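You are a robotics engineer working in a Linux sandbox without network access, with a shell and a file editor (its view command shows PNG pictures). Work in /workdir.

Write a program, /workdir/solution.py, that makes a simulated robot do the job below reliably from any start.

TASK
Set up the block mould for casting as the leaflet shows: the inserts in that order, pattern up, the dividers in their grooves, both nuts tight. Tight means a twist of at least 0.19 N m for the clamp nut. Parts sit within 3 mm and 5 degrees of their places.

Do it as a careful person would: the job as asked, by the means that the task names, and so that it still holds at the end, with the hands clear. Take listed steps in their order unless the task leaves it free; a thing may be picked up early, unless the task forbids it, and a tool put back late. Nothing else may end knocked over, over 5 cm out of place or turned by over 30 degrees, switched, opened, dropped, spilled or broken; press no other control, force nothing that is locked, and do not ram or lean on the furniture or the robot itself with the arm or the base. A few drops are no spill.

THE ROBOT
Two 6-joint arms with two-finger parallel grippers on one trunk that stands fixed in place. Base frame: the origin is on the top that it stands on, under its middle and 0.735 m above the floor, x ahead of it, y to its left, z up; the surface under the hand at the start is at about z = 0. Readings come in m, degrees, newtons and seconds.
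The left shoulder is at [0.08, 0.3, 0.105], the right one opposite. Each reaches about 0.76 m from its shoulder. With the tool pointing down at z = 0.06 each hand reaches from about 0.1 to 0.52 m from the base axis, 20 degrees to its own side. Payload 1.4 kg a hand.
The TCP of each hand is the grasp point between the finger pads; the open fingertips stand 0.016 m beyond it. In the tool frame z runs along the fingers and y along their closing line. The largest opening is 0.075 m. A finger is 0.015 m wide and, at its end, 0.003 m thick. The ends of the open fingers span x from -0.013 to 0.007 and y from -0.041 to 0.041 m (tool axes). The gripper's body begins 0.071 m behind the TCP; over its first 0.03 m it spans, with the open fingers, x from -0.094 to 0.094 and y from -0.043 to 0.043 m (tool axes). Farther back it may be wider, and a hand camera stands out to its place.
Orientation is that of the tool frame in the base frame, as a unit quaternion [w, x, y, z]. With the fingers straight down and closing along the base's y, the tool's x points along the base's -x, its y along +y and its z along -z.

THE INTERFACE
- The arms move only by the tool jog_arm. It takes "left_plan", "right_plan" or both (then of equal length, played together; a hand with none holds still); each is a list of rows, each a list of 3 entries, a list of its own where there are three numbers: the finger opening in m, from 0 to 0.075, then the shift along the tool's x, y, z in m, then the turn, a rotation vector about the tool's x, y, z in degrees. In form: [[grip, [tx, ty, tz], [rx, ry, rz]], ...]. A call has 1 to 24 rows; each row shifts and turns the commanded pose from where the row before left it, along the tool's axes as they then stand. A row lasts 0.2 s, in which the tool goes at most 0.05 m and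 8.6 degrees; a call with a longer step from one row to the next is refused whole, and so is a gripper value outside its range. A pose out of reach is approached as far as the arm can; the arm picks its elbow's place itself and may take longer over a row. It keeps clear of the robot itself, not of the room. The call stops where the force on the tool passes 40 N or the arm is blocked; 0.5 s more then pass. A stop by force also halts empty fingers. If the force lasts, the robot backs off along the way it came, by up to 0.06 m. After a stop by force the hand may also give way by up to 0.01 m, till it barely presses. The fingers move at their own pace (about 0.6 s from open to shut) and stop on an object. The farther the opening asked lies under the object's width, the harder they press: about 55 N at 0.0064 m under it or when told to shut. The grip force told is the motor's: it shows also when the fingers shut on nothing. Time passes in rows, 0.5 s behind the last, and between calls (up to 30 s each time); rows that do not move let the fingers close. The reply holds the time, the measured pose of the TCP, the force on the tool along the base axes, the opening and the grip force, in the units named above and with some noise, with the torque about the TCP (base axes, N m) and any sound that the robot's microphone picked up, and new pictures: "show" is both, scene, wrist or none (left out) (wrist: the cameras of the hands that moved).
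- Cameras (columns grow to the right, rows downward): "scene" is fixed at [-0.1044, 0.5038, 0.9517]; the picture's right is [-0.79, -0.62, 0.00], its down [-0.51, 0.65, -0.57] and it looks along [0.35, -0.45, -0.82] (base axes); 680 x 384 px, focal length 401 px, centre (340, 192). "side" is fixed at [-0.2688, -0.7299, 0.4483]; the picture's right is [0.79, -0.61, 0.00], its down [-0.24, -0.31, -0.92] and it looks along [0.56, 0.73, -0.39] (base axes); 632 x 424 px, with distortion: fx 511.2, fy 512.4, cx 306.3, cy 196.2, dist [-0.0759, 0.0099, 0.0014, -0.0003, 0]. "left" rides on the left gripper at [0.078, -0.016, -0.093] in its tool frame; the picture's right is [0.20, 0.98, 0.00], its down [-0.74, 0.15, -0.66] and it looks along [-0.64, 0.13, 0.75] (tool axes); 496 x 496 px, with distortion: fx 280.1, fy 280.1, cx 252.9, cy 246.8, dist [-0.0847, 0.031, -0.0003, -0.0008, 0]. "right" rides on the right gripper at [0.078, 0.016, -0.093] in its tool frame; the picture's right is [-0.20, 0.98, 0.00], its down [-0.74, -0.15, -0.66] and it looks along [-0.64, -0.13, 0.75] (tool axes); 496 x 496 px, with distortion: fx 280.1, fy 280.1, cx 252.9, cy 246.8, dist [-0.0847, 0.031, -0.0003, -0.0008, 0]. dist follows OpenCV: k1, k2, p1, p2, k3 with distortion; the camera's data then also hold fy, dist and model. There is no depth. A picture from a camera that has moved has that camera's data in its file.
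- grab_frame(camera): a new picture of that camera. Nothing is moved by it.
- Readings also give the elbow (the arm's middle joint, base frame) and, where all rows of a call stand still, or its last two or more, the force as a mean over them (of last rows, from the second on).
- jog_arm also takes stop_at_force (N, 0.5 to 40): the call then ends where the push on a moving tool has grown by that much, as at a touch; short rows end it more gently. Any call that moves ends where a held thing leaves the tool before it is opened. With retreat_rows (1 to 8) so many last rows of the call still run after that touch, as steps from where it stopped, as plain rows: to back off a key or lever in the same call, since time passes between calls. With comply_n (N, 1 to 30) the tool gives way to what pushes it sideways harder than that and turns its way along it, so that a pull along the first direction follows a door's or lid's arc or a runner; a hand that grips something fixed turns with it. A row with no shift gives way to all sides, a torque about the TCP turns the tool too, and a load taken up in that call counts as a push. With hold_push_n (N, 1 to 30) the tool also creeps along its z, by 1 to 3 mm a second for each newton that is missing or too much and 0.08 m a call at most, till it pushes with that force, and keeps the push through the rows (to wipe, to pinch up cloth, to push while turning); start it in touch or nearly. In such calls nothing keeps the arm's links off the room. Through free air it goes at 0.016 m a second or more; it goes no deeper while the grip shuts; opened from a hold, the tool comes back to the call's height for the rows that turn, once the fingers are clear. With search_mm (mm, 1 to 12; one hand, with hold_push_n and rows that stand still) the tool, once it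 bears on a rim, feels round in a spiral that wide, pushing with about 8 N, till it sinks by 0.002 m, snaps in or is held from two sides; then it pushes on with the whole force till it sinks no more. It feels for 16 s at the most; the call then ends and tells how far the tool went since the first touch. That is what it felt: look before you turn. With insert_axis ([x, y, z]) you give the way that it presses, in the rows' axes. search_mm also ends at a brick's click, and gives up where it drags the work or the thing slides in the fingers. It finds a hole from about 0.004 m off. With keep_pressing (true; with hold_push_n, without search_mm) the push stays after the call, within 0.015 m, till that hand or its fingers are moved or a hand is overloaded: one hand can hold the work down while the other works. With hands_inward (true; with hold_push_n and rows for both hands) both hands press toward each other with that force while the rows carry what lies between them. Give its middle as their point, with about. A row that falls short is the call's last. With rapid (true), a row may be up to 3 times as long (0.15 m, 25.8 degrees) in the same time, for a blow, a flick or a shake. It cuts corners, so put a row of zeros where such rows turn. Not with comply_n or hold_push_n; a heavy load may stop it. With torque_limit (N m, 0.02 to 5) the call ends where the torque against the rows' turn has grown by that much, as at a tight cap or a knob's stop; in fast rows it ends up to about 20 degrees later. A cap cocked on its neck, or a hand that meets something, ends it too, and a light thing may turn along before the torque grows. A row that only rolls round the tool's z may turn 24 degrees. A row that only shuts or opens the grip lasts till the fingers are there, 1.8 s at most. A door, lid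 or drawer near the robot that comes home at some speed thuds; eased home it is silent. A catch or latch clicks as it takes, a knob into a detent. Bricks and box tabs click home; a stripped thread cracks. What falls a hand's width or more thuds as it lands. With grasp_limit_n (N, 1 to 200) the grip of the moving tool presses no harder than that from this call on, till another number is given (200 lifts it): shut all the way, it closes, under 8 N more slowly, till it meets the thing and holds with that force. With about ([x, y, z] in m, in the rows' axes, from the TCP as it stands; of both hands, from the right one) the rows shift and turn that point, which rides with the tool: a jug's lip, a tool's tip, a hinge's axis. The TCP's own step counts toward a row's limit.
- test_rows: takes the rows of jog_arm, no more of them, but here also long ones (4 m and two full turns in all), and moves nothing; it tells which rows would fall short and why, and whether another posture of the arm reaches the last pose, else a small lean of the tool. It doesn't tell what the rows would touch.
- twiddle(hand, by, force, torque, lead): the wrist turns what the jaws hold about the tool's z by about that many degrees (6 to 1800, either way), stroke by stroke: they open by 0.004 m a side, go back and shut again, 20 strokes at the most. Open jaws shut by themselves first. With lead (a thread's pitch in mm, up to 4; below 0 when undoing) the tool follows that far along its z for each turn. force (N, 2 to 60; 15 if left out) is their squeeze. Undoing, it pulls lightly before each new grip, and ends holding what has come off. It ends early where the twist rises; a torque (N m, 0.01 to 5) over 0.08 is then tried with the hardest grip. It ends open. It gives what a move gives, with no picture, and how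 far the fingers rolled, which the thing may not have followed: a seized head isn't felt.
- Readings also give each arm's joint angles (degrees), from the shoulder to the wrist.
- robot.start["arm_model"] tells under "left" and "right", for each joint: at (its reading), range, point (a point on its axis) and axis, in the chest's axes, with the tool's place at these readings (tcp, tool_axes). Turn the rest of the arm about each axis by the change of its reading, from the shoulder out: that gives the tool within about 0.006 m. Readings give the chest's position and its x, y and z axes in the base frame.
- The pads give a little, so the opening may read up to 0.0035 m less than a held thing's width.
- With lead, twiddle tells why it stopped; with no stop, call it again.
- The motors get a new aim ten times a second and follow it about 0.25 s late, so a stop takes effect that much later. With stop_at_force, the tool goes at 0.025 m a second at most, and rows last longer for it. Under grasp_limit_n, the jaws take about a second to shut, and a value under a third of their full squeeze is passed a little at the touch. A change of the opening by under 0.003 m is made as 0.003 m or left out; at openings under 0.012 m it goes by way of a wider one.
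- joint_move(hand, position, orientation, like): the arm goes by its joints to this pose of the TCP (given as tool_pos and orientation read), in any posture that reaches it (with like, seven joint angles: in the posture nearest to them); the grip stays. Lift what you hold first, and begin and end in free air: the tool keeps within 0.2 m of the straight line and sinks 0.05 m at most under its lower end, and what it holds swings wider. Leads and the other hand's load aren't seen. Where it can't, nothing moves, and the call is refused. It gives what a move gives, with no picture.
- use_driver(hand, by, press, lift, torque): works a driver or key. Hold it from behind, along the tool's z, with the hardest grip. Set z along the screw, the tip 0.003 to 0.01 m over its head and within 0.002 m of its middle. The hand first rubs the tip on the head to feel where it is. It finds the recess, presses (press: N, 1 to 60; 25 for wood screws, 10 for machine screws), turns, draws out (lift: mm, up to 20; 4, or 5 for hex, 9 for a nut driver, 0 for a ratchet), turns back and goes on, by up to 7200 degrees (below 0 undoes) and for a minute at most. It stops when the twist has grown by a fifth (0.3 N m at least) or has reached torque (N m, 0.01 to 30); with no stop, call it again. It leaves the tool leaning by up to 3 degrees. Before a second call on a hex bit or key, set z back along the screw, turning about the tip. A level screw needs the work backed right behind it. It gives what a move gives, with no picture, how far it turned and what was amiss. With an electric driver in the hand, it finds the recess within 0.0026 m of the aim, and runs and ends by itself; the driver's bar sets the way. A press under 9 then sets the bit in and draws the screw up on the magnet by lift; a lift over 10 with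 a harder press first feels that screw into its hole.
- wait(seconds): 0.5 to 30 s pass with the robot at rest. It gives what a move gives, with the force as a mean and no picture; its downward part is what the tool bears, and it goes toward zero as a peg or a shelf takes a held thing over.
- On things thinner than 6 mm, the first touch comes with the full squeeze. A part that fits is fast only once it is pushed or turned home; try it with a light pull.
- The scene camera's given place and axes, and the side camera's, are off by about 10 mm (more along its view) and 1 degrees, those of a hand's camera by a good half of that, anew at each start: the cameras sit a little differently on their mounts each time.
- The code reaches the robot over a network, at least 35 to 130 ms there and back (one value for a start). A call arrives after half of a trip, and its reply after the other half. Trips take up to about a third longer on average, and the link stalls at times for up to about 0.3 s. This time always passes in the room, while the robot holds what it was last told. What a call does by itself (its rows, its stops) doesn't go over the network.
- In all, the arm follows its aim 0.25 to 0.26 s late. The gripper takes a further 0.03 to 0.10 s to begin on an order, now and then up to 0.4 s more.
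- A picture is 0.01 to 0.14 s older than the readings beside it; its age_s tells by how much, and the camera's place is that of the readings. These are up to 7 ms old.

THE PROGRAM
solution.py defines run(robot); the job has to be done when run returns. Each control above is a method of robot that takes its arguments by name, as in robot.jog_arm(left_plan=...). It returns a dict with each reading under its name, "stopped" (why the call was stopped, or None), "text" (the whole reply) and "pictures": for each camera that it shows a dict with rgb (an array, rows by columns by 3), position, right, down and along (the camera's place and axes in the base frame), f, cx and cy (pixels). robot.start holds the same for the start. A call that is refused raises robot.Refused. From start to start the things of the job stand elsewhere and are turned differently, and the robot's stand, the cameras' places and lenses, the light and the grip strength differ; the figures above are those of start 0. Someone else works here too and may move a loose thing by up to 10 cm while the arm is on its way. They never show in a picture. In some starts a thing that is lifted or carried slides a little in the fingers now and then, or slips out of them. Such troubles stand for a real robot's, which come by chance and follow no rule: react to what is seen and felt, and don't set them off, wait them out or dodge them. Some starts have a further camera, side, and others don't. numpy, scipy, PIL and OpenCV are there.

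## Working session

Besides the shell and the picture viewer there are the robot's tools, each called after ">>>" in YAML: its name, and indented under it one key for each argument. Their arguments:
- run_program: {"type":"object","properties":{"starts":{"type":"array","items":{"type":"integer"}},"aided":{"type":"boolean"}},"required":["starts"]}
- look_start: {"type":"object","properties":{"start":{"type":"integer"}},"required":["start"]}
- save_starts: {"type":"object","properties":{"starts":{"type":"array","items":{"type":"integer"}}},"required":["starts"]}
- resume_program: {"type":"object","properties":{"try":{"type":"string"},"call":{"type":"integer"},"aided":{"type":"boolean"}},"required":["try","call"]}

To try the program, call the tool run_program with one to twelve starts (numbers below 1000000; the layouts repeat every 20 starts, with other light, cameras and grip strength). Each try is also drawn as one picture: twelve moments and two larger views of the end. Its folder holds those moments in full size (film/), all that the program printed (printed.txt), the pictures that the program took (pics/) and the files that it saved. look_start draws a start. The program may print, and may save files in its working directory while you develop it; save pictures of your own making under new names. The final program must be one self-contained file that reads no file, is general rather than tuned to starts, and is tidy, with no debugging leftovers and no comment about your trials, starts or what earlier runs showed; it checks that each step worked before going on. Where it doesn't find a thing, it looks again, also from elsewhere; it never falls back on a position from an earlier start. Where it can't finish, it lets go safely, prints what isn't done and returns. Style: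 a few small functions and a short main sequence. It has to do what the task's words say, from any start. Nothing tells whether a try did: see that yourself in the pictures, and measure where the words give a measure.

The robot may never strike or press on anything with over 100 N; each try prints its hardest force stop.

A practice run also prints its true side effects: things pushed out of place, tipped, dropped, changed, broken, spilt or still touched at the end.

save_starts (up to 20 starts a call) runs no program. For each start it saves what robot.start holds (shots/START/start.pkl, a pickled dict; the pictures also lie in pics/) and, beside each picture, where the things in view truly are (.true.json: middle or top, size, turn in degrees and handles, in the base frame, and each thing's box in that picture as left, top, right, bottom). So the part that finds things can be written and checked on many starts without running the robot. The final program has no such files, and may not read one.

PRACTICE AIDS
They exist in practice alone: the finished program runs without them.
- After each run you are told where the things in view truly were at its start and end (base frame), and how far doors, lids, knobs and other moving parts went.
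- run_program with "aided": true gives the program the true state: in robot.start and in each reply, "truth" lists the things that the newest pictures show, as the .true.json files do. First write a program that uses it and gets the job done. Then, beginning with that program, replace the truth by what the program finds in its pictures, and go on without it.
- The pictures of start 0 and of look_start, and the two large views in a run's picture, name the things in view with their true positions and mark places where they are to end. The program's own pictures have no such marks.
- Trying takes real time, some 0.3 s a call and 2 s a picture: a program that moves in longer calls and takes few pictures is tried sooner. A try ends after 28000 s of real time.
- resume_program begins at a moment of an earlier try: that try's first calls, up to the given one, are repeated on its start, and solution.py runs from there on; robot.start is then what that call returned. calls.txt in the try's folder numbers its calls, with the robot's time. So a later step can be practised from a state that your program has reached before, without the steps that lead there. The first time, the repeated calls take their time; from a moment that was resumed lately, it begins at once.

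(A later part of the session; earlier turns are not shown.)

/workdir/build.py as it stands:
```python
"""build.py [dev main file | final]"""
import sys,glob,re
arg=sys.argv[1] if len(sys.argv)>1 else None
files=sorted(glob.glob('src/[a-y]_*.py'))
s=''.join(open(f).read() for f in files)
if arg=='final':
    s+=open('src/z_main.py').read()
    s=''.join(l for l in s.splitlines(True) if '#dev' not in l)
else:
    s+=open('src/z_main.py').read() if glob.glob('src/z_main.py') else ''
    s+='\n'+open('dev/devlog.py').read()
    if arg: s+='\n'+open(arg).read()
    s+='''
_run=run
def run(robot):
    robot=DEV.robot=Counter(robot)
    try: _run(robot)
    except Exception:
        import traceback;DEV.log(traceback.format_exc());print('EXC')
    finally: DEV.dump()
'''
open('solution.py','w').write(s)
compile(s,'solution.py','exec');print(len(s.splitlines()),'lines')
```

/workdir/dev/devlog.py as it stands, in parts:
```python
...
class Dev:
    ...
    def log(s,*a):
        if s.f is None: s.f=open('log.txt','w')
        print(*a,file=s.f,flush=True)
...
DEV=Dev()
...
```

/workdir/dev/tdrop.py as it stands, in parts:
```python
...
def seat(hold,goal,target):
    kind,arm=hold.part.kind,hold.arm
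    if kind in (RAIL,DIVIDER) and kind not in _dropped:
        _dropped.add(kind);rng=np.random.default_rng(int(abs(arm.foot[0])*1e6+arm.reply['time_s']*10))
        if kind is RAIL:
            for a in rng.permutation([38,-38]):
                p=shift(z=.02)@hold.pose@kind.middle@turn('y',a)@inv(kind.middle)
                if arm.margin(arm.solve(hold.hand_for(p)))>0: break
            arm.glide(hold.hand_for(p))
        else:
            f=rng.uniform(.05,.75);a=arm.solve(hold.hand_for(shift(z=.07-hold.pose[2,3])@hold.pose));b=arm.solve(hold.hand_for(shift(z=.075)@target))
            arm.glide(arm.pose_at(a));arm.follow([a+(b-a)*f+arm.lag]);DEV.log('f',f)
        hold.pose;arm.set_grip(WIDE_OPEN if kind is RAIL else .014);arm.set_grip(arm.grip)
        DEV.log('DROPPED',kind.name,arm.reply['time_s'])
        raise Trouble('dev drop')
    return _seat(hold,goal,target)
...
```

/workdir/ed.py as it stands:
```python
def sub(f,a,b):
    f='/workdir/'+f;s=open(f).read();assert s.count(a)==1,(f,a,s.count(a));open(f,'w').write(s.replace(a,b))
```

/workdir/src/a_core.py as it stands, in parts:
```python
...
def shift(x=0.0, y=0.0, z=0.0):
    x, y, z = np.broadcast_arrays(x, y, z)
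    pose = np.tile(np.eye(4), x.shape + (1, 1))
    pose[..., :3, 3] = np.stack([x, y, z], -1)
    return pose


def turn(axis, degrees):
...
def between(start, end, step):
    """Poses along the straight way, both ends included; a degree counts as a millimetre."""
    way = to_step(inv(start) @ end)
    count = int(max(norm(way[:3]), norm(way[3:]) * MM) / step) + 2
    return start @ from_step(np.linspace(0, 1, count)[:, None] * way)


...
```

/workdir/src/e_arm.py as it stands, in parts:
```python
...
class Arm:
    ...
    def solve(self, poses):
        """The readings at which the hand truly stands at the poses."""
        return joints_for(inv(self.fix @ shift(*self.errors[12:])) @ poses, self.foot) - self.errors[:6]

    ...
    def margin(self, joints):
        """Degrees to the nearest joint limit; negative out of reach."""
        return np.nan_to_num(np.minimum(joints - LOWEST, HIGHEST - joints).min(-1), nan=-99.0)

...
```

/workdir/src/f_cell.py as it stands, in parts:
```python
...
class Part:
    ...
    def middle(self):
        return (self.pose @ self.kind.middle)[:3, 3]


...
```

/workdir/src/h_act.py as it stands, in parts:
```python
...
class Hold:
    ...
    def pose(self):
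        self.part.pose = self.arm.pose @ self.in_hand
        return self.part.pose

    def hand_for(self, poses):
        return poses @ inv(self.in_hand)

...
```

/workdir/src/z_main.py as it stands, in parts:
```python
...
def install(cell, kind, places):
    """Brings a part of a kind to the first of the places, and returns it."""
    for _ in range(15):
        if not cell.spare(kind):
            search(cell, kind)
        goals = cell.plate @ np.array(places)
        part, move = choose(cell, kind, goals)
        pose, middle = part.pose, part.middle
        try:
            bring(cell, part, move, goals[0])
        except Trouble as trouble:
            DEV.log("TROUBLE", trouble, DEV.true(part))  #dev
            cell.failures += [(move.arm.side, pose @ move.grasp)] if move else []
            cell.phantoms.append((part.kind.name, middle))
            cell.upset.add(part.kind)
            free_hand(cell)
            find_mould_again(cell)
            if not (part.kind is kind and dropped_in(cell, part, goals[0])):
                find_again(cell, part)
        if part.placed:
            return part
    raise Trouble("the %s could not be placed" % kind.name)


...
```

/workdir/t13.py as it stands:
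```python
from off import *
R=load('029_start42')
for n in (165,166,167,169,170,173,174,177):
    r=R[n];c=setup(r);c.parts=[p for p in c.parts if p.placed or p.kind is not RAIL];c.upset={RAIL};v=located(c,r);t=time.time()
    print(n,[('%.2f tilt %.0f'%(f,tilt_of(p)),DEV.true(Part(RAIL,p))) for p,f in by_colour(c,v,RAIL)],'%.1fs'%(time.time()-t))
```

```bash
cd /workdir; cat src/f_cell.py src/f_search.py
```

```text
# ---------------------------------------------------------------- the workplace

class Part:
    def __init__(self, kind, pose, fit=0.0):
        self.kind, self.pose, self.fit, self.placed = kind, pose, fit, False

    @property
    def shape(self):
        return self.kind.shape.at(self.pose)

    @property
    def middle(self):
        return (self.pose @ self.kind.middle)[:3, 3]


class Cell:
    """The two arms and all that is known of the things before them."""

    def __init__(self, robot):
        self.arms = [Arm(robot, side) for side in ("left", "right")]
        self.plate = self.board = self.working = self.hold = None
        self.parts, self.failures, self.phantoms, self.stands, self.upset = [], [], [], [], set()
        DEV.cell = self  #dev

    def spare(self, kind):
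        return [part for part in self.parts if part.kind is kind and not part.placed]

    def missing(self, kind):
        return kind.count - sum(part.kind is kind for part in self.parts)

    def mould(self):
        return sum((part.shape for part in self.parts if part.placed), PLATE.at(self.plate))

    def fixture(self):
        """What the cameras take their bearings from. Once work on the plate begins, it may shift on the board."""
        board = (SLAB + FITTINGS).at(self.board)
        return self.mould() + (board.bare() if any(part.placed for part in self.parts) else board)

    def loose(self, without=None):
        return sum((part.shape.bare() for part in self.parts if part is not without and not part.placed), Shape())

    def hiders(self, without=None):
        return self.fixture().bare() + self.loose(without)

    def furniture(self):
        """The table, the robot's mast and feet, and the space behind the board where the leaflet stands."""
        mast = np.mean([arm.stand - arm.foot for arm in self.arms], 0)
        shape = box((-300, 1000), (-900, 1100), (-50, 0), 500).bare() + drum(*mast / MM, (0, 300), 50).bare()
        for arm in self.arms:
            shape += drum(*arm.stand / MM, (0, 120), 36).bare()
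        if self.plate is not None:
            corners = [(x, y, z) for x, z in ((222, -21), (345, 260), (500, 260), (500, -21)) for y in (-310, 230)]
            shape += solid(corners, 100).at(self.board)
        return shape

    def obstacles(self, without=None):
        known = Shape() if self.plate is None else self.hiders(without)
        return self.furniture() + known

    def look(self, arm):
        """A picture; where it shows the mould well, the arm learns from it."""
        view = arm.picture()
        if self.plate is None or look_up(view.inside, view.pixels(carry(self.plate, PLATE.dots))).mean() < 0.3:
            return view
        for doubt in [spread(3, 3, 3, 1, 1, 1), spread(8, 8, 8, 2.5, 2.5, 2.5)][len(arm.sightings) < 3:]:
            match = Match(view, self.fixture(), arm.pose, doubt, self.loose())
            DEV.match(view, "fixture", match, self.fixture().at(match.motion), self.loose())  #dev
            if match.share > 0.5 and match.count > 80 and match.doubt[:3].max() < 1.5 * MM:
                view.move(inv(match.motion))
                arm.learn(view.camera)
                view.located = True
                break
        return view


def gap(shape, poses, obstacles):
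    """The least distance between a shape at any of the poses and the obstacles."""
    least = 1.0
    reach = norm(shape.dots, axis=1).max() + 0.03
    for pose in np.reshape(poses, (-1, 4, 4)):
        near = obstacles.near(pose[:3, 3], reach)
        least = min(least, near.distance(carry(pose, shape.dots)).min(), shape.distance(carry(inv(pose), near.dots)).min(initial=1))
    return least


# ---------------------------------------------------------------- travelling

def raised(arm, joints, body, height):
    """The joints for the hand lifted till all of it is above a height; it leans back where it has to."""
    pose = arm.pose_at(joints)
    swing = place_of(pose) @ turn("z", joints[0])
    leaned = swing @ turn("y", -np.arange(0, 45, 3)) @ inv(swing) @ pose
    rise = np.maximum(height - carry(leaned, body.dots)[..., 2].min(1), 0)
    options = arm.solve(shift(z=rise) @ leaned)
    return next((option for option in options if arm.margin(option) > 0), joints)


def travel(cell, arm, goal, held=None):
    """Moves to the joints, over the things on the board where the direct way is not clear."""
    if cell.working not in (None, arm):
        park(cell, cell.working)
    if cell.working is not arm:
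        arm.command = None
    cell.working, body = arm, arm.body(max(arm.grip, arm.opening))
    if held:
        body += held.shape.bare().at(inv(arm.pose))
    obstacles, ways = cell.obstacles(held), []
    for height, drawn_in in ((-1, 0), (0.075, 0), (0.1, 0), (0.13, 0), (0.13, 25), (0.2, 25)):
        ends = [raised(arm, joints, body, height) for joints in (arm.joints, goal)]
        middle = np.clip(np.mean(ends, 0) + np.multiply(drawn_in, [0, -1, 0.6, 0, 0, 0]), LOWEST, HIGHEST)
        count = int(np.abs(ends[1] - ends[0]).max() / 5) + 2
        path = np.r_[np.linspace(ends[0], middle, count), np.linspace(middle, ends[1], count)[1:]]
        ways.append((gap(body, arm.pose_at(path), obstacles), ends, middle))
        if ways[-1][0] > 14 * MM:
            break
    clearance, ends, middle = max(ways, key=lambda way: way[0])
    DEV.log("  travel", arm.side, len(ways), "clear %.0f" % (clearance * 1e3), goal)  #dev
    carried = inv(arm.pose) @ held.pose if held else None
    done = clearance > 2 * MM
    done = done and (np.allclose(ends[0], arm.joints, atol=0.1) or arm.glide(arm.pose_at(ends[0]), step=20 * MM))
    done = done and arm.follow([middle + arm.lag, ends[1] + arm.lag])
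    done = done and (np.allclose(ends[1], goal, atol=0.1) or arm.glide(arm.pose_at(goal), step=15 * MM))
    if held:
        held.pose = arm.pose @ carried
    if not done:
        raise Trouble("the way is not clear")


def around(arm, swing, reach, height, yaw, pitch):
    """A hand pose by its bearing (outward is positive) and distance from the arm's foot."""
    return shift(*arm.stand) @ turn("z", swing * arm.outward) @ shift(reach, 0, height) @ hand_down(yaw * arm.outward, pitch)


def park(cell, arm):
    arm.fix = np.eye(4)
    travel(cell, arm, arm.solve(around(arm, 50, 0.25, 0.2, 0, 15)))
    cell.working = None


def viewpoints(cell, arm, point, distance, yaws=(0, 30, -30, 60, -60, 90, -90)):
    """Reachable joints, the best first, from which the camera has a point in the free half of its picture."""
    bearing = yaw_of(point[:2] - arm.stand)
    body, obstacles = arm.body(WIDE_OPEN), cell.obstacles()
    for pitch, ahead in ((5, 22), (15, 22), (25, 25), (35, 28)):
        for yaw in yaws:
            hand = hand_down(bearing + yaw, pitch)
            eye = point - distance * (hand @ turn("y", -ahead))[:3, 2]
            pose = shift(*eye) @ hand @ inv(place_of(arm.plain_mount))
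            if arm.margin(arm.solve(pose)) > 0 and gap(body, pose, obstacles) > 20 * MM:
                yield arm.solve(pose)


# ---------------------------------------------------------------- finding the mould and the loose parts

SURVEY = ([(swing, 0.34, 0.22, 0, 22) for swing in (-45, 0, 45)]
          + [(swing, 0.24, 0.16, -75, 10) for swing in (100, 60, 20, -20, -55)])
OTHER_VIEWS = ([(swing, 0.3, 0.15, 0, 10) for swing in (70, 25, -20, -60)]
               + [(swing, 0.26, 0.15, 80, 10) for swing in (-85, -50, -10, 30, 70)])
FLOORS = np.r_[PLATE_TOP + np.array([48, 40, 14, 0]) * MM, BOARD_TOP, 0.0]


def patches(mask):
    """The pixels of each connected patch, the largest first."""
    count, labels = cv2.connectedComponents(cv2.morphologyEx(np.uint8(mask), cv2.MORPH_OPEN, np.ones((3, 3))))
    return sorted((np.argwhere(labels == label)[:, ::-1] for label in range(1, count)), key=len, reverse=True)


def plate_in(view, mould):
    """The pose of the mould's base plate, found by its orange strip, or None."""
    matches = []
    for pixels in patches(cv2.morphologyEx(view.tint(BROWN), cv2.MORPH_CLOSE, np.ones((5, 5))) * view.free)[:5]:
        middle, sides, yaw = cv2.minAreaRect(np.float32(view.points_at(pixels, PLATE_TOP)[:, :2]))
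        if not (0.17 < max(sides) < 0.35 and min(sides) < 0.11 and norm(middle - view.eye[:2]) < 0.5):
            continue
        for side in np.array([0, 180]) + 90 * (sides[0] > sides[1]):
            guess = shift(*middle, PLATE_TOP) @ turn("z", yaw + side) @ shift(74 * MM - min(sides) / 2)
            for doubt in (spread(8, 8, 20, 3, 3, 3), spread(4, 4, 8, 1.5, 1.5, 1.5)):
                match = Match(view, mould.at(guess), place_of(guess) @ inv(place_of(view.camera)) @ view.camera, doubt)
                guess = match.motion @ guess
            DEV.match(view, "plate", match, mould.at(guess), Shape())  #dev
            matches.append((match.share * min(1, match.count / 200), guess))
    fit, pose = max(matches, key=lambda entry: entry[0], default=(0, None))
    return pose if fit > 0.65 else None


def go_and_look(cell, arm, joints):
    """A picture from a posture, or None where the arm cannot get there."""
    try:
        if arm.margin(joints) < 0:
            return None
        arm.grip, arm.fix = WIDE_OPEN, np.eye(4)
        travel(cell, arm, joints)
    except Trouble:
        return None
    arm.mount_known = arm.mount_known or arm.find_mount()
    return cell.look(arm)


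def views_of(cell, arm, point, ways):
    """For each distance and choice of yaws, the joints for the best view of a point."""
    for distance, yaws in ways:
        yield from itertools.islice(viewpoints(cell, arm, np.asarray(point), distance, yaws), 1)


def sight_plate(cell, arm):
    """Looks over the table till a picture shows the base plate."""
    aims, mould = ([], PLATE) if cell.plate is None else ([cell.plate[:3, 3]], cell.mould().at(inv(cell.plate)))
    aims += [(x, y * arm.outward, 0) for x in (0.33, 0.45, 0.22) for y in (0.08, -0.08, 0.24)]
    for aim in aims:
        for joints in views_of(cell, arm, aim, [(0.33, (0, 20, -20)), (0.3, (40, -40))]):
            view = go_and_look(cell, arm, joints)
            seen = view and (cell.plate if view.located else plate_in(view, mould))
            if seen is not None:
                return view, seen
    raise Trouble("the mould base was not found")


def nearest_arm(cell, point):
    """The arm to look at a point with; the one at work is favoured."""
    return min(cell.arms, key=lambda arm: norm(point[:2] - arm.stand) - 0.15 * (arm is cell.working))


def level(pose):
    return shift(*pose[:2, 3], PLATE_TOP) @ turn("z", yaw_of(pose[:, 0]))


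def find_mould_again(cell):
    """Follows the mould if it has been moved."""
    motion = level(sight_plate(cell, nearest_arm(cell, cell.plate[:3, 3]))[1]) @ inv(cell.plate)
    DEV.log("MOULD", to_step(inv(cell.plate) @ motion @ cell.plate) * U)  #dev
    cell.plate = motion @ cell.plate
    for part in cell.parts:
        part.pose = motion @ part.pose if part.placed else part.pose


def take_bearings(cell, arm):
    """Looks at the base plate from several sides to learn the arm's errors and the colour of grey."""
    view, seen = sight_plate(cell, arm)
    if cell.plate is None:
        cell.board = cell.plate = level(seen)
    arm.sightings = []
    arm.learn(cell.plate @ inv(seen) @ view.camera)
    bare = carry(seen, np.array([(55, y, 0) for y in range(-110, 111, 10)]) * MM)
    arm.grey = arm.grey + np.clip(np.median(look_up(view.chroma, view.pixels(bare)), 0), -0.08, 0.08)
    ways = [(0.26, (0, 20, -20)), (0.24, (55, 35, 20)), (0.19, (0, 20, -20)), (0.24, (-55, -35, -20))]
    for joints in views_of(cell, arm, cell.plate[:3, 3], ways):
        go_and_look(cell, arm, joints)
    DEV.log("BEARINGS", arm.side, len(arm.sightings), arm.mount_known, arm.errors[:6], arm.errors[12:] * 1e3, arm.grey)  #dev


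def guesses(view, kind, rests, tint, middle):
    """For each way the part can lie and each quarter turn, the pose that best fills a patch of its colour."""
    random = np.random.default_rng(0)
    soft = np.where(view.free, cv2.GaussianBlur(tint, None, 1.5), np.float32(0.45))
    dots = kind.shape.dots[random.permutation(len(kind.shape.dots))[:60]]
    found = []
    for rest, quarter in itertools.product(rests, QUARTERS):
        best = np.array([[*middle[:2], quarter]])
        for width in (1, 0.4, 0.15):
            tries = np.resize(best, (400, 3)) + width * random.uniform(-1, 1, (400, 3)) * [kind.length / 3, kind.length / 3, 45]
            poses = shift(*tries.T[:2], middle[2]) @ turn("z", tries[:, 2]) @ rest
            score = look_up(soft, view.pixels(carry(poses, dots))).mean(1)
            best = tries[np.argsort(-score)[:5]]
        found.append((score.max(), poses[score.argmax()]))
    top = max(score for score, _ in found)
    return [pose for score, pose in found if score > max(0.4, top - 0.15)]


def by_colour(cell, view, kind):
    """The loose parts of a kind that a picture shows, as (pose, fit)."""
    tint, alike = (view.tint(kind.colours), STRIP) if kind.colours else (view.pale(), PLATE)
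    tint *= view.free & ~view.covered_by(carry(cell.plate, alike.dots[alike.dots[:, 2] < MM]), 3)
    hiders, size, rests = cell.fixture().bare(), np.sort(kind.size), kind.rests + kind.falls * (kind in cell.upset)
    doubts = [(1.5, 1.5, 2.5)] if kind.length > 0.1 else [(2, 2, 10), (9, 9, 10)]
    for _ in range(6):
        for pixels in patches(tint)[:1]:
            spots = view.points_at(pixels.mean(0), FLOORS[:, None] + kind.middle[2, 3]) - kind.middle[2, 3] * UP
            spot, fits = next(iter(spots[hiders.distance(spots - MM * UP) < 0]), spots[-1]), []
            distance, before_leaflet = norm(spot - view.eye), (inv(cell.board) @ shift(*spot))[0, 3] < 0.24
            if len(pixels) * (distance / view.focal) ** 2 > 0.2 * size[0] * size[2] and distance < 0.5 and before_leaflet:
                fits = [measure(view, kind, pose, spread(3, 3, 3, *angles), hiders)
                        for pose, angles in zip(guesses(view, kind, rests, tint, spot), itertools.cycle(doubts))]
            pose, fit = max(fits, key=lambda entry: entry[1], default=(None, 0))
            if fit > (0.45 if kind.colours else 0.65):
                tint[view.covered_by(carry(pose, kind.shape.dots), 3)] = 0
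                yield pose, fit
            else:
                tint[tuple(pixels.T[::-1])] = 0


def in_rack(cell, view, kind):
    """The dividers that a picture shows in the slots of the rack or where one was set down, as (pose, fit)."""
    slots = np.array([*cell.board @ shift(RACK_X * MM, np.multiply(RACK_Y, MM), -12 * MM), *cell.stands])
    for index, slot in enumerate(slots):
        if norm(slot[:3, 3] - view.eye) < 0.45 and look_up(view.free, view.pixels(carry(slot, kind.shape.dots))).mean() > 0.9:
            others = sum((kind.shape.bare().at(other) for other in np.delete(slots, index, 0)), cell.fixture().bare())
            pose, fit = measure(view, kind, slot, spread(5, 5, 2, 1, 1, 1.5), others)
            if fit > 0.6:
                yield pose, fit


def take_in(cell, view, kind):
    """Adds what a picture shows to the known parts; of two sightings of one part the better stays."""
    finders = [by_colour] if kind.colours else [in_rack] + [by_colour] * (kind in cell.upset)
    for pose, fit in itertools.chain(*(finder(cell, view, kind) for finder in finders)):
        seen = Part(kind, pose, fit - 0.5 * norm(pose[:3, 3] - view.eye))
        fit -= 0.06 * sum(norm(seen.middle - middle) < 25 * MM for other, middle in cell.phantoms if other == kind.name)
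        if fit < (0.72 if cell.mould().distance(seen.middle) < 10 * MM else 0.45):
            continue
        same = [part for part in cell.parts if part.kind is kind and part.shape.distance(seen.middle) < 14 * MM]
        DEV.log("  seen v%d" % view.n, kind.name, "%.2f %.2f" % (fit, seen.fit), "tilt %.0f" % tilt_of(pose), len(same), DEV.true(seen))  #dev
        if all(not part.placed and part.fit < seen.fit for part in same):
            cell.parts = [part for part in cell.parts if part not in same] + [seen]
    for part in sorted(cell.spare(kind), key=lambda part: part.fit)[:max(0, -cell.missing(kind))]:
        cell.parts.remove(part)


def survey(cell, arm, kinds, stops):
    for joints in stops:
        view = go_and_look(cell, arm, joints)
        for kind in kinds if view else ():
            take_in(cell, view, kind)


def search(cell, kind, near=None):
    """Looks for the missing parts of a kind: round a point first, then everywhere."""
    arms, stops = cell.arms, []
    if near is not None:
        arm, ways = nearest_arm(cell, near), [(0.26, (0, 25, -25)), (0.26, (60, 40, 80)), (0.26, (-60, -40, -80))]
        arms, stops = sorted(arms, key=lambda other: other is not arm), [(arm, joints) for joints in views_of(cell, arm, near, ways)]
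    for arm in arms:
        postures = [arm.solve(around(arm, *stop)) for stop in SURVEY + OTHER_VIEWS]
        if near is not None:
            postures.sort(key=lambda joints: norm(carry(arm.pose_at(joints), np.array([[-0.02, 0, 0.17]])) - near))
        stops += [(arm, joints) for joints in postures]
    for arm, joints in stops:
        if cell.missing(kind):
            survey(cell, arm, [kind], [joints])
    if not cell.spare(kind) and cell.phantoms:
        cell.phantoms = []
        search(cell, kind, near)
    if not cell.spare(kind):
        raise Trouble("no %s was found" % kind.name)


def find_again(cell, part):
    cell.parts = [other for other in cell.parts if other is not part]
    search(cell, part.kind, part.middle)
```

```bash
cd /workdir; cat src/g_plan.py src/h_act.py src/i_nut.py
```

```text
# ---------------------------------------------------------------- choosing a grasp

ROOM_TO_GRASP, ROOM_TO_RELEASE = 18 * MM, 2.5 * MM
DETOUR, SAME_GRASP = 12, spread(25, 25, 25, 20, 20, 20)
Move = collections.namedtuple("Move", "arm grasp target direct")
BULGES = np.array([(x, y, z) for x, z in ((-94, -60), (100, -100)) for y in (-40, 40)]) * MM


def grounded(cell, part):
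    """The measured pose of a part, raised out of the table and the board where it has sunk in."""
    poses = shift(z=np.arange(16) * MM) @ part.pose
    depths = (cell.furniture() + SLAB.at(cell.board)).distance(carry(poses, part.kind.shape.dots)).min(1)
    return poses[np.argmax(depths > -MM)]


def strain(arm, poses, lift):
    """How hard hand poses, and the way straight up from them, are on the arm; infinite out of reach."""
    margin = np.minimum(arm.margin(arm.solve(poses)), arm.margin(arm.solve(shift(z=lift) @ poses)))
    off_the_floor = carry(poses, BULGES)[..., 2].min(-1) > 4 * MM
    return np.where((margin > 3) & off_the_floor, 6 / np.maximum(margin, 3), np.inf)


def crowding(arm, pose, opening, obstacles, least=0.3 * MM):
    """How near the hand comes to things at a pose and on the way down to it; infinite where it would touch."""
    room = gap(arm.body(min(opening, WIDE_OPEN)), shift(z=np.array([0, 12, 30]) * MM) @ pose, obstacles)
    return np.inf if room < least else 3 * max(0.0, 1 - room / (7 * MM)) + 2 * max(0.0, -room / MM)


def taking(cell, kind, poses, wanted=True):
    """The cost of grasping a part at poses, by arm and grasp; infinite for those that are not wanted."""
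    wanted = np.broadcast_to(wanted, (len(cell.arms), len(kind.grasps)))
    costs = np.full(poses.shape[:-2] + wanted.shape, np.inf)
    for a, arm in enumerate(cell.arms):
        costs[..., a, wanted[a]] = strain(arm, poses[..., None, :, :] @ kind.grasps[wanted[a]], 40 * MM)
    return costs


def seating(cell, kind, goal):
    """The cost of holding a part at its goal, by twin of the goal, arm and grasp."""
    hands, awkward = goal @ kind.twins[:, None] @ kind.grasps, np.where(kind.awkward < TOO_AWKWARD, kind.awkward, np.inf)
    return np.stack([strain(arm, hands, kind.sink + 14 * MM) + awkward for arm in cell.arms], -2)


def mishaps(cell, arm, hand):
    """What it costs that a hand pose is close to the robot's body, or like one that failed before."""
    failed = sum(side == arm.side and norm(to_step(inv(other) @ hand) / SAME_GRASP) < 1 for side, other in cell.failures)
    return 4 * failed + (0 if arm.gets_to(hand, 6 * MM) else 4 if arm.gets_to(hand, -3 * MM) else np.inf)


def best_move(cell, part, costs, targets, least=0.3 * MM):
    """Of the cheapest carries (by target, arm and grasp), the one that also leaves the hand most room."""
    kind, best = part.kind, (np.inf, None, None, None)
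    at_start, at_end, picks, tries = cell.obstacles(), cell.obstacles(part), {}, 0
    for t, a, g in zip(*np.unravel_index(np.argsort(costs, axis=None), costs.shape)):
        if costs[t, a, g] + 0.7 >= best[0] or tries > 400:
            break
        arm, grasp, width = cell.arms[a], kind.grasps[g], kind.width(kind.grasps[g])
        if (a, g) not in picks:
            picks[a, g] = max(crowding(arm, part.pose @ grasp, width + ROOM_TO_GRASP, at_start, least),
                              crowding(arm, part.pose @ grasp, width, at_end, least))
            picks[a, g] += mishaps(cell, arm, part.pose @ grasp) if costs[t, a, g] + picks[a, g] < best[0] else 0
        cost = costs[t, a, g] + picks[a, g]
        if cost < best[0]:
            cost, tries = cost + crowding(arm, targets[t] @ grasp, width + ROOM_TO_RELEASE, at_end), tries + 1
        if cost < best[0] and arm.gets_to(targets[t] @ grasp, 6 * MM):
            best = cost, arm, grasp, targets[t]
    return best


def direct_move(cell, part, goal):
    return best_move(cell, part, taking(cell, part.kind, part.pose) + seating(cell, part.kind, goal), goal @ part.kind.twins)


def detour(cell, part, goal=None, away_from=None, least=0.3 * MM):
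    """The best carry to a free place on the board from which a goal can be reached. A fallen part is righted."""
    kind, taken = part.kind, cell.loose(part) + PLATE.at(cell.plate) + FITTINGS.at(cell.board)
    first, costs, targets = taking(cell, kind, part.pose), [], []
    last = np.broadcast_to(kind.awkward, first.shape) if goal is None else seating(cell, kind, goal).min(0)
    for x, y, yaw in itertools.product(range(-120, 161, 40), range(-360, 361, 60), range(0, 360, 30)):
        spot = cell.board @ shift(x * MM, y * MM, -12 * MM) @ turn("z", yaw)
        footprint = carry(spot, carry(kind.rests[0], kind.shape.dots[::3]) * [1, 1, 0])
        on_board = SLAB.distance(carry(inv(cell.board), footprint) - 4 * MM * UP).max() < 0
        out_of_the_way = away_from is None or norm(footprint - away_from.middle, axis=1).min() > 0.16
        if on_board and out_of_the_way and taken.distance(footprint + 4 * MM * UP).min() > 22 * MM:
            onward = (taking(cell, kind, spot @ kind.rests[0], last < np.inf) + last).min()
            for lean in kind.rightings if tilt_of(part.pose) > 30 else (0,):
                targets.append(spot @ kind.leaning(lean))
                there = taking(cell, kind, targets[-1], first < np.inf)
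                costs.append(first + there + kind.awkward / 2 + onward + DETOUR * (abs(lean) == 90))
    return best_move(cell, part, np.reshape(costs, (-1,) + first.shape), targets, least)


def plans(cell, parts, goal):
    """What can be done, the best first: seat a part, move it, move its nearest neighbour away, or squeeze past that."""
    askew = [part for part in parts if part.kind is not NUT and tilt_of(part.pose) > 7]
    yield from ((part, True, direct_move(cell, part, goal)) for part in parts if part not in askew)
    yield from ((part, False, detour(cell, part, goal)) for part in parts)
    yield from ((part, True, direct_move(cell, part, goal)) for part in askew)
    for part in parts:
        others = [other for other in cell.parts if other is not part and not other.placed]
        other = min(others, key=lambda other: norm(other.shape.dots - part.middle, axis=1).min(), default=None)
        if other and norm(other.shape.dots - part.middle, axis=1).min() < 0.12:
            other.pose = grounded(cell, other)
            yield other, False, detour(cell, other, away_from=part)
    yield from ((part, False, detour(cell, part, goal, least=-7 * MM)) for part in parts)


def choose(cell, kind, goals):
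    """A part and a move for the first of the goals; if possible, such that the other parts fit the other goals."""
    parts = cell.spare(kind)
    for part in parts:
        part.pose = grounded(cell, part)
    costs = [[min(DETOUR, (taking(cell, kind, part.pose) + seating(cell, kind, goal)).min()) for part in parts]
             for goal in goals[:len(parts)]]
    parts.insert(0, parts.pop(linear_sum_assignment(costs)[1][0]))
    for part, direct, (_, arm, grasp, target) in plans(cell, parts, goals[0]):
        if arm:
            return part, Move(arm, grasp, target, direct)
    return parts[0], None


# ---------------------------------------------------------------- a part in the hand

THREAD_BEGINS = 6.5 * MM
TIPS = np.array([[0, -0.02, 0.016], [0, 0.02, 0.016]])


class Hold:
    """A part between the fingers. The pads leave it free only to slide along them and to pivot."""

    def __init__(self, cell, arm, part, grasp):
        self.cell, self.arm, self.part, self.width, self.tries = cell, arm, part, part.kind.width(grasp), 0
        lean = np.degrees(np.arcsin(grasp[2, 1])) if abs(grasp[2, 1]) < 0.7 else 0
        self.grasp = grasp @ FINGERTIP @ turn("x", lean) @ inv(FINGERTIP)
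        self.in_hand = self.squared(inv(arm.pose) @ part.pose)
        self.expected, self.origin = [self.in_hand], (arm.joints, self.in_hand)

    def squared(self, in_hand):
        return from_step(to_step(in_hand @ self.grasp) * [1, 0, 1, 0, 1, 0]) @ inv(self.grasp)

    @property
    def pose(self):
        self.part.pose = self.arm.pose @ self.in_hand
        return self.part.pose

    def hand_for(self, poses):
        return poses @ inv(self.in_hand)

    @property
    def firm(self):
        return self.arm.grip == 0 and -4.5 * MM < self.arm.opening - self.width < 2 * MM

    def check(self, moved=True):
        if not self.firm:
            raise Trouble("the %s is not in the fingers" % self.part.kind.name)
        if not moved:
            raise Trouble("the arm was stopped")

    def look(self):
        self.part.pose = self.pose
        return self.cell.look(self.arm)

    def glance(self, touched=False):
        """Measures where the part is, in the hand and against the mould. That it has slid takes a clearly better fit."""
        arm, kind, squash, view = self.arm, self.part.kind, np.eye(4), self.look()
        if kind in INSERTS:
            closing = self.in_hand[1, :3]
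            squash[:3, :3] += ((arm.opening + 0.7 * MM) / self.width - 1) * np.outer(closing, closing)
        starts = [(in_hand, 1.2, 4 if touched else 1.2) for in_hand in self.expected] + [(self.expected[-1], 5, 7)]
        fits = [measure(view, kind, arm.pose @ in_hand @ squash, spread(slide, 0.25, slide * 0.7, 0.3, pivot, 0.3),
                        self.cell.hiders(self.part), arm.pose @ PADS) for in_hand, slide, pivot in starts]
        best = np.argmax([fit * 0.9 ** index for index, (_, fit) in enumerate(fits)])
        self.in_hand = inv(arm.pose) @ fits[best][0] @ inv(squash)
        if best or touched:
            self.expected[min(best, 1):] = [self.squared(self.in_hand)]
        self.pose  #dev
        DEV.log("   held fit %.2f %.2f" % (fits[best][1], fits[-1][1]), "v%d" % view.n, "b%d/%d" % (best, len(fits)), int(view.located), to_step(self.in_hand @ self.grasp) * U, DEV.true(self.part))  #dev
        return view

    def carry_to(self, pose):
        self.part.pose = self.pose
        travel(self.cell, self.arm, self.arm.reach(self.hand_for(pose)), self.part)
        self.check()

    def align(self, pose, tolerance, look):
        """Brings the part, by eye, to a pose in free air."""
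        dots = self.part.kind.shape.dots
        for _ in range(4):
            if not look().located and not look().located:
                raise Trouble("the mould is not where it was")
            points, hand = carry(self.in_hand, dots[dots[:, 2] < MM]), self.hand_for(pose)
            miss = self.arm.miss(hand, points, 0.3)
            DEV.log("  off", to_step(inv(pose) @ self.pose) * U, miss * 1e3)  #dev
            if miss < 1.3 * tolerance:
                break
            if miss > 3 * MM:
                self.arm.glide(hand)
            self.arm.settle(hand, points, tolerance, 2, 0.3)
            self.check()

    def height(self, target):
        return (inv(target) @ self.pose)[2, 3]

    def work_down(self, target, sway, until=0.0, slack=4 * MM):
        """Sways the part down toward the target in short pushes. False where it is stuck above it."""
        stuck = 0
        while stuck < 4:
            before = self.height(target)
            push = (6 + 3 * stuck) * MM
            ends = shift(z=np.array([before, before - push])) @ self.hand_for(target)
            self.check(self.arm.shimmy(ends, shift(z=before) @ target, sway * (1 + 0.4 * stuck), push / 7.5))
            after = self.height(target)
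            DEV.log("   down", stuck, to_step(inv(target) @ self.pose) * U, self.arm.reply[self.arm.side + "_contact_force"])  #dev
            stuck = stuck + 1 if before - after < 2 * MM else 0
            if after < until - slack or stuck and after < until + slack:
                return True
        return False

    def let_go(self):
        arm = self.arm
        arm.relax()
        self.part.pose = self.pose
        arm.set_grip(self.width + (5 if self.part.kind in INSERTS else 12) * MM)
        arm.rise(35 * MM)

    def tip_over(self):
        """Lets go of a rail that stands on one edge, and draws it over onto its foot with the upper finger."""
        arm = self.arm
        arm.relax()
        arm.set_grip(self.width + 4 * MM)
        drawn = shift(*(3 * UP - 18 * arm.pose[:3, 2] * [1, 1, 0]) * MM) @ arm.pose
        arm.glide(drawn, drawn @ shift(z=-12 * MM), step=1.5 * MM)
        arm.glide(drawn @ shift(z=-35 * MM))
        arm.rise(35 * MM)

    def set_down(self, target):
        thin, over = self.width < 10 * MM, shift(z=22 * MM) @ target
        self.carry_to(over)
        self.arm.settle(self.hand_for(over), TIPS, (1 if thin else 4) * MM, 3, 0.3)
        self.work_down(target, spread(0, 1.2 * thin, 0, 0, 0, 0), until=-2 * MM)
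        if self.part.kind is RAIL and 30 < tilt_of(target) < 40:
            self.tip_over()
        else:
            self.let_go()

    def put_back(self):
        self.set_down(self.arm.pose_at(self.origin[0]) @ self.origin[1])


def remeasure(view, part, doubts, hiders):
    pose, fit = max((measure(view, part.kind, part.pose, doubt, hiders) for doubt in doubts), key=lambda entry: entry[1])
    return at_best_depth(view, NUT, pose, hiders) if part.kind is NUT else (pose, fit)


def inspect(cell, arm, part, close):
    """Measures a part from above, or once more from close by. False if it lies quite otherwise than was thought."""
    kind, view, before = part.kind, cell.look(arm), part.pose
    tilt = 0.7 if kind.length > 0.055 else 5
    doubts = [spread(2, 2, 1.5, tilt / 2, tilt / 2, 1)] if close else [spread(s, s, 2.5, tilt, tilt, 2.5) for s in (3, 8)]
    pose, fit = remeasure(view, part, doubts, cell.hiders(part))
    rivals = [entry for entry in (by_colour(cell, view, kind) if kind.colours and not close else ())
              if kind.shape.at(entry[0]).distance(part.middle) < 12 * MM]
    rival, rival_fit = max(rivals, key=lambda entry: entry[1], default=(None, 0))
    DEV.log("  %s v%d fit %.2f" % ("pick" if close else "inspect", view.n, fit), np.array([entry[1] for entry in rivals]), "tilt %.0f" % tilt_of(pose), (to_step(inv(part.pose) @ pose) * U).round(), DEV.true(Part(kind, pose)))  #dev
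    if max(fit, rival_fit) < 0.5:
        raise Trouble("the %s is not where it was" % kind.name)
    flatter = rivals and tilt_of(rival) < tilt_of(pose) - 8
    part.pose = pose if fit > rival_fit - (0 if flatter else 0.06) else rival
    return part.pose is pose and not turned_round(before, pose)


def pick(cell, arm, part, grasp):
    """Takes a part and lifts it. None if a close look calls for another grasp."""
    kind = part.kind

    def above(clearance):
        hand = part.pose @ grasp
        return shift(z=part.shape.dots[:, 2].max() + clearance - (hand @ FINGERTIP)[2, 3]) @ hand

    arm.grip, arm.fix = min(kind.width(grasp) + ROOM_TO_GRASP, WIDE_OPEN), np.eye(4)
    travel(cell, arm, arm.reach(above(26 * MM)))
    if not inspect(cell, arm, part, close=False):
        return None
    arm.glide(above(8 * MM))
    arm.settle(above(8 * MM), TIPS, 4.5 * MM, 2)
    if not inspect(cell, arm, part, close=True):
        return None
    target = part.pose @ grasp
    if arm.miss(above(8 * MM), TIPS, 0) > 3 * MM:
        arm.glide(above(8 * MM))
    if arm.glide(target):
        arm.settle(target, TIPS, 1.8 * MM, 2)
    if 4 * MM < arm.miss(target, TIPS) < 8 * MM:
        arm.settle(target, TIPS, 3 * MM, 2)
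    if arm.miss(target, TIPS) > 5 * MM:
        raise Trouble("the fingers met something")
    hold = cell.hold = Hold(cell, arm, part, grasp)
    arm.set_grip(0.0, grasp_limit_n=kind.squeeze)
    DEV.log("  closed %.1f" % (arm.opening * 1e3), arm.reply[arm.side + "_gripper_force"], to_step(hold.in_hand @ grasp) * U)  #dev
    hold.check()
    hold.check(arm.rise(25 * MM))
    hold.glance()
    return hold


# ---------------------------------------------------------------- seating the parts

NUDGES = shift(*np.transpose([(0, 0), (-1.7, 0), (0, -1.7), (0, 1.7), (1.7, 0), (-3, 0)]) * MM)  # the aims, try by try


def tipped(corner, x, y, z, about_x, about_y):
    """A part tipped about a bottom corner, so that this is lowest, and shifted; all in millimetres and degrees."""
    pivot = shift(*np.multiply(corner, MM))
    return pivot @ shift(x * MM, y * MM, z * MM) @ turn("y", about_y) @ turn("x", -about_x) @ inv(pivot)


def seat_insert(hold, goal, target):
    """Dips one corner into the pocket, slides it against both walls and lays the insert flat."""
    stages = (-2, 9, 3.5), (-2, 0, 3.5), (4, -1, 3.5), (4, -3, 0), (1, -5 - hold.tries, 0)
    over, *way = (goal @ tipped((24.5, 24.5, 0), aside, aside, z, tilt, tilt) @ inv(goal) @ target for aside, z, tilt in stages)
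    hold.align(over, 1.3 * MM, hold.glance)
    hold.check(hold.arm.glide(*hold.hand_for(np.array(way)), step=2 * MM))
    hold.glance(touched=True)
    return hold.height(target) < 2.2 * MM


def seat_on_posts(hold, goal, target):
    """Threads a rail or a bar on its stud and posts. A rail is kept outward, clear of the inserts."""
    sink, sway = hold.part.kind.sink, spread(1.3, 1.3, 0, 0, 0, 0.6)
    aim, outward = NUDGES[hold.tries] @ target, shift(2.5 * MM) @ turn("y", -1.2) if hold.part.kind is RAIL else SAME
    hold.align(shift(z=sink + 6 * MM) @ aim, 1 * MM, hold.glance)
    return hold.work_down(aim, sway, until=sink - 12 * MM) and hold.work_down(target @ outward, spread(0.7, 0.7, 0, 0, 0.4, 0.3))


def seat_divider(hold, goal, target):
    """Dips the corner next to the camera between the rails, sways it into its groove and tips the other end in."""
    near = goal if (inv(goal) @ hold.hand_for(target))[0, 0] > 0 else goal @ HALF_TURN
    over, dipped, slid, level, sunk = (near @ tipped((30, 0, 0), x, 0, z, 0, tilt) @ inv(near) @ target
                                       for x, z, tilt in ((-7, 46, 9), (-5, 32, 9), (4, 32, 9), (3.5, 31, 0), (2, 26, 0)))
    hold.align(over, 1 * MM, hold.glance)
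    corner, arm = near @ shift(30 * MM, 0, 40 * MM), hold.arm
    sway = spread(0, 2.3 + 0.6 * hold.tries, 0, 0, 0, 0)
    hold.check(arm.shimmy(hold.hand_for(np.array([over, dipped])), corner, sway, 1 * MM))
    DEV.log("   dipped", to_step(inv(dipped @ shift(30 * MM * np.sign((inv(near) @ target)[0, 0]))) @ hold.pose @ shift(30 * MM * np.sign((inv(near) @ target)[0, 0]))) * U, arm.reply[arm.side + "_contact_force"])  #dev
    hold.check(arm.shimmy(hold.hand_for(np.array([dipped, slid])), corner, sway, 0.4 * MM))
    DEV.log("   slid", to_step(inv(slid @ shift(30 * MM * np.sign((inv(near) @ target)[0, 0]))) @ hold.pose @ shift(30 * MM * np.sign((inv(near) @ target)[0, 0]))) * U, arm.reply[arm.side + "_contact_force"])  #dev
    hold.check(arm.shimmy(hold.hand_for(np.array([slid, level, sunk])), corner, spread(0, 1, 0, 0, 0, 1.5 + 0.5 * hold.tries), 0.8 * MM))
    hold.glance(touched=True)
    DEV.log("  sunk", DEV.true(hold.part, target))  #dev
    return hold.height(target) < 36 * MM and hold.work_down(target, spread(0.5, 1, 0, 0, 0.5, 0.5))


def feel_stud(hold, target):
    """Sets the nut's rim on the stud to learn how far from the camera it is held. Returns the line of sight."""
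    closing = hold.hand_for(target)[:3, 1]
    aside = shift(*6 * MM * closing) @ target
    hold.align(shift(z=NUT.sink + 6 * MM) @ aside, 1.3 * MM, hold.glance)
    hold.work_down(aside, np.zeros(6), until=10 * MM, slack=9 * MM)
    eye = hold.look().eye
    sight = (hold.pose @ NUT.middle)[:3, 3] - eye
    sight = (sight - closing * (sight @ closing)) / norm(sight)
    higher = NUT.sink - hold.height(target)
    farther = np.clip(higher * sight[2] / (sight[2] ** 2 + 0.1), -7 * MM, 7 * MM)
    hold.in_hand = inv(hold.arm.pose) @ shift(*farther * sight[:2], higher) @ hold.pose
    hold.pose; DEV.log("  felt %.1f %.1f" % (higher * 1e3, farther * 1e3), sight, DEV.true(hold.part))  #dev
    return sight


def seat_nut(hold, goal, target):
    """Slips the nut over the end of its stud, as far as the thread begins."""
    sight = feel_stud(hold, target)[:2]
    aim = shift(*sight / norm(sight) * (0, 2.5, -2.5, 0, 4.5, -4.5)[hold.tries] * MM) @ target
    over = shift(z=NUT.sink + 4 * MM) @ aim
    hold.check(hold.arm.glide(shift(z=4 * MM) @ hold.arm.pose, hold.hand_for(over), step=3 * MM))
    hold.align(over, 0.8 * MM, hold.look)
    hold.work_down(aim, spread(1.1, 1.1, 0, 0, 0, 0), until=THREAD_BEGINS, slack=2.5 * MM)
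    hold.look()
    hold.pose; DEV.log("  nut", to_step(inv(place_of(target)) @ hold.pose)[:3] * 1e3, DEV.true(hold.part), DEV.true(hold.part, target))  #dev
    return abs(hold.height(target) - THREAD_BEGINS) < 2.7 * MM


def seat(hold, goal, target):
    kind = hold.part.kind
    method = {RAIL: seat_on_posts, BAR: seat_on_posts, DIVIDER: seat_divider, NUT: seat_nut}.get(kind, seat_insert)
    over = shift(z=kind.sink + 13 * MM) @ target
    hold.carry_to(over)
    for hold.tries in range(len(NUDGES)):
        if method(hold, goal, target):
            return hold.let_go()
        DEV.log("RETRY", kind.name, DEV.true(hold.part, target))  #dev
        hold.check(hold.arm.glide(hold.hand_for(over), step=5 * MM))
        hold.glance(touched=True)
    raise Trouble("the %s does not go in" % kind.name)


def confirm(cell, arm, part, target, least=0.35):
    """Looks whether a part that was let go sits in its place."""
    kind, view, hiders = part.kind, cell.look(arm), cell.hiders(part)
    target = shift(z=THREAD_BEGINS) @ target if kind is NUT else target
    level, level_fit = measure(view, kind, target, spread(0.6, 0.6, 0.3, 0.05, 0.05, 0.4), hiders)
    part.pose, fit = measure(view, kind, target, spread(1, 1, 2 + kind.sink / MM / 8, 2, 2, 1), hiders)
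    proud = carry(inv(target) @ part.pose, kind.shape.dots)[:, 2] - kind.shape.dots[:, 2]
    DEV.log("RESULT", kind.name, "v%d %.2f %.2f proud %.1f" % (view.n, level_fit, fit, proud.max() * 1e3), to_step(inv(target) @ part.pose) * U, DEV.true(part, target))  #dev
    if max(fit, level_fit) < least or turned_round(target, level):
        raise Trouble("the %s is not in its place" % kind.name)
    part.placed = proud.max() < (1.6 if kind in INSERTS else 7) * MM or level_fit > fit - 0.02
    if part.placed and not (kind is NUT and fit > level_fit + 0.05):
        part.pose = level if kind in (RAIL, BAR) else target


# ---------------------------------------------------------------- tightening a nut

FIRM_TWIST, AMPLE_TWIST = 0.3, 0.48  # N m as read: the 0.19 that is asked for, the friction of the joints and a margin
NUT_OPENING = 38 * MM


def best_sweep(cell, nut, goal):
    """The arm and the longest row of hand poses, clockwise about the stud, that it reaches with room to spare."""
    sweeps, obstacles = [], cell.obstacles(nut)
    for arm, pitch in itertools.product(cell.arms, (0, 7, 14, 21, 28, 35)):
        yaws = yaw_of(goal[:2, 3] - arm.stand) + np.arange(88, -89, -8)
        hands = place_of(goal) @ grasps(yaws, [11.5], pitches=[pitch], point=PADS)[0]
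        good = (strain(arm, hands, 25 * MM) < 1) & [gap(arm.body(NUT_OPENING), hand, obstacles) > MM for hand in hands]
        runs, count = ndimage.label(good)
        sweeps += [((runs == run).sum() - pitch / 5, arm, hands[runs == run]) for run in range(1, count + 1)]
    if not sweeps:
        raise Trouble("the nut is out of reach")
    return max(sweeps, key=lambda sweep: sweep[0])[1:]


def grip_nut(cell, arm, nut, goal, hand, squeeze):
    """Shuts the fingers on a nut on its stud; returns how high the nut stands above its seat."""
    nut.pose, _ = measure(cell.look(arm), NUT, nut.pose, spread(0.3, 0.3, 0.5, 0.1, 0.1, 0.1), cell.hiders(nut))
    lift = shift(z=np.clip((inv(goal) @ nut.pose)[2, 3], 0, THREAD_BEGINS))
    nut.pose = lift @ goal
    if arm.miss(lift @ hand, TIPS) > 5 * MM:
        arm.glide(lift @ hand)
    arm.settle(lift @ hand, TIPS, 2.6 * MM, 2)
    arm.set_grip(0.0, grasp_limit_n=squeeze)
    if abs(arm.opening - NUT.size[0]) > 4.5 * MM:
        raise Trouble("the nut is not in the fingers")
    return lift


def wrench(arm, goal, sweep):
    """Turns the gripped nut in small steps till the twist is ample. Returns the twist that it kept up."""
    start, twists = arm.pose, []
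    for angle in range(2, min(41, 8 * len(sweep) - 7), 2):
        arm.follow([arm.reach(goal @ turn("z", -angle) @ inv(goal) @ start) + arm.lag] * 2)
        twists.append(arm.reply[arm.side + "_moment"][2])
        if twists[-1] > AMPLE_TWIST:
            break
    DEV.log("   wrench", np.array(twists))  #dev
    return min(sorted(twists)[-3:]) if twists[-1] <= AMPLE_TWIST else twists[-1]


def tighten(cell, nut, goal):
    """Runs a nut down its thread stroke by stroke, and pulls it tight. The fingers may slip before the twist is ample."""
    arm, sweep = best_sweep(cell, nut, goal)
    DEV.log("SWEEP", arm.side, len(sweep), "pitch %.0f" % (180 - tilt_of(sweep[0])))  #dev
    arm.grip, snug, twists = NUT_OPENING, False, []
    travel(cell, arm, arm.reach(shift(z=25 * MM) @ sweep[0]))
    for _ in range(14 + 500 // len(sweep)):
        lift = grip_nut(cell, arm, nut, goal, sweep[0], 200 if snug else 25)
        hands = lift @ sweep
        if snug:
            twists.append(wrench(arm, goal, sweep))
            snug = twists[-1] > FIRM_TWIST / 2
        elif lift[2, 3] > 3 * MM:
            snug = not arm.glide(*hands[2::2], step=30 * MM, torque_limit=0.2, rapid=True)
        else:
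            snug = not arm.glide(*hands[1:], step=20 * MM, torque_limit=0.2)
        DEV.log("  stroke h %.1f" % (lift[2, 3] * 1e3), snug, "%.1f" % (arm.opening * 1e3), arm.reply["time_s"], DEV.true(nut))  #dev
        arm.relax()
        arm.set_grip(NUT_OPENING)
        if twists and twists[-1] > AMPLE_TWIST or len(twists) > 2 and min(twists[-3:]) > FIRM_TWIST:
            arm.rise(30 * MM)
            if lift[2, 3] < 3.5 * MM:
                return
            raise Trouble("the nut jams above the bar")
        reached = norm(to_step(inv(arm.pose) @ hands)[:, 3:], axis=1).argmin()
        arm.glide(*hands[:reached + 1:2][::-1], step=30 * MM, rapid=True)
    raise Trouble("the nut did not come tight")
```

```bash
cd /workdir; python3 - <<'E'
from ed import sub
sub('src/z_main.py','cell.upset.add(part.kind)','cell.upset.add(part.kind.name)')
sub('src/f_search.py','kind.falls * (kind in cell.upset)','kind.falls * (kind.name in cell.upset)')
sub('src/f_search.py','[by_colour] * (kind in cell.upset)','[by_colour] * (kind.name in cell.upset)')
sub('dev/tdrop.py','''            for a in rng.permutation([38,-38]):
                p=shift(z=.02)@hold.pose@kind.middle@turn('y',a)@inv(kind.middle)
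                if arm.margin(arm.solve(hold.hand_for(p)))>0: break
''','''            for a in [*rng.permutation([60,-60]),*rng.permutation([50,-50]),*rng.permutation([42,-42])]:
                p=shift(z=.035)@hold.pose@kind.middle@turn('y',a)@inv(kind.middle)
                if arm.margin(arm.solve(between(arm.pose,hold.hand_for(p),.01))).min()>0: break
            DEV.log('a',a)
''')
E
sed -i 's/{RAIL}/{"rail"}/' t13.py; python3 build.py dev/tdrop.py
```

```text
1864 lines
```

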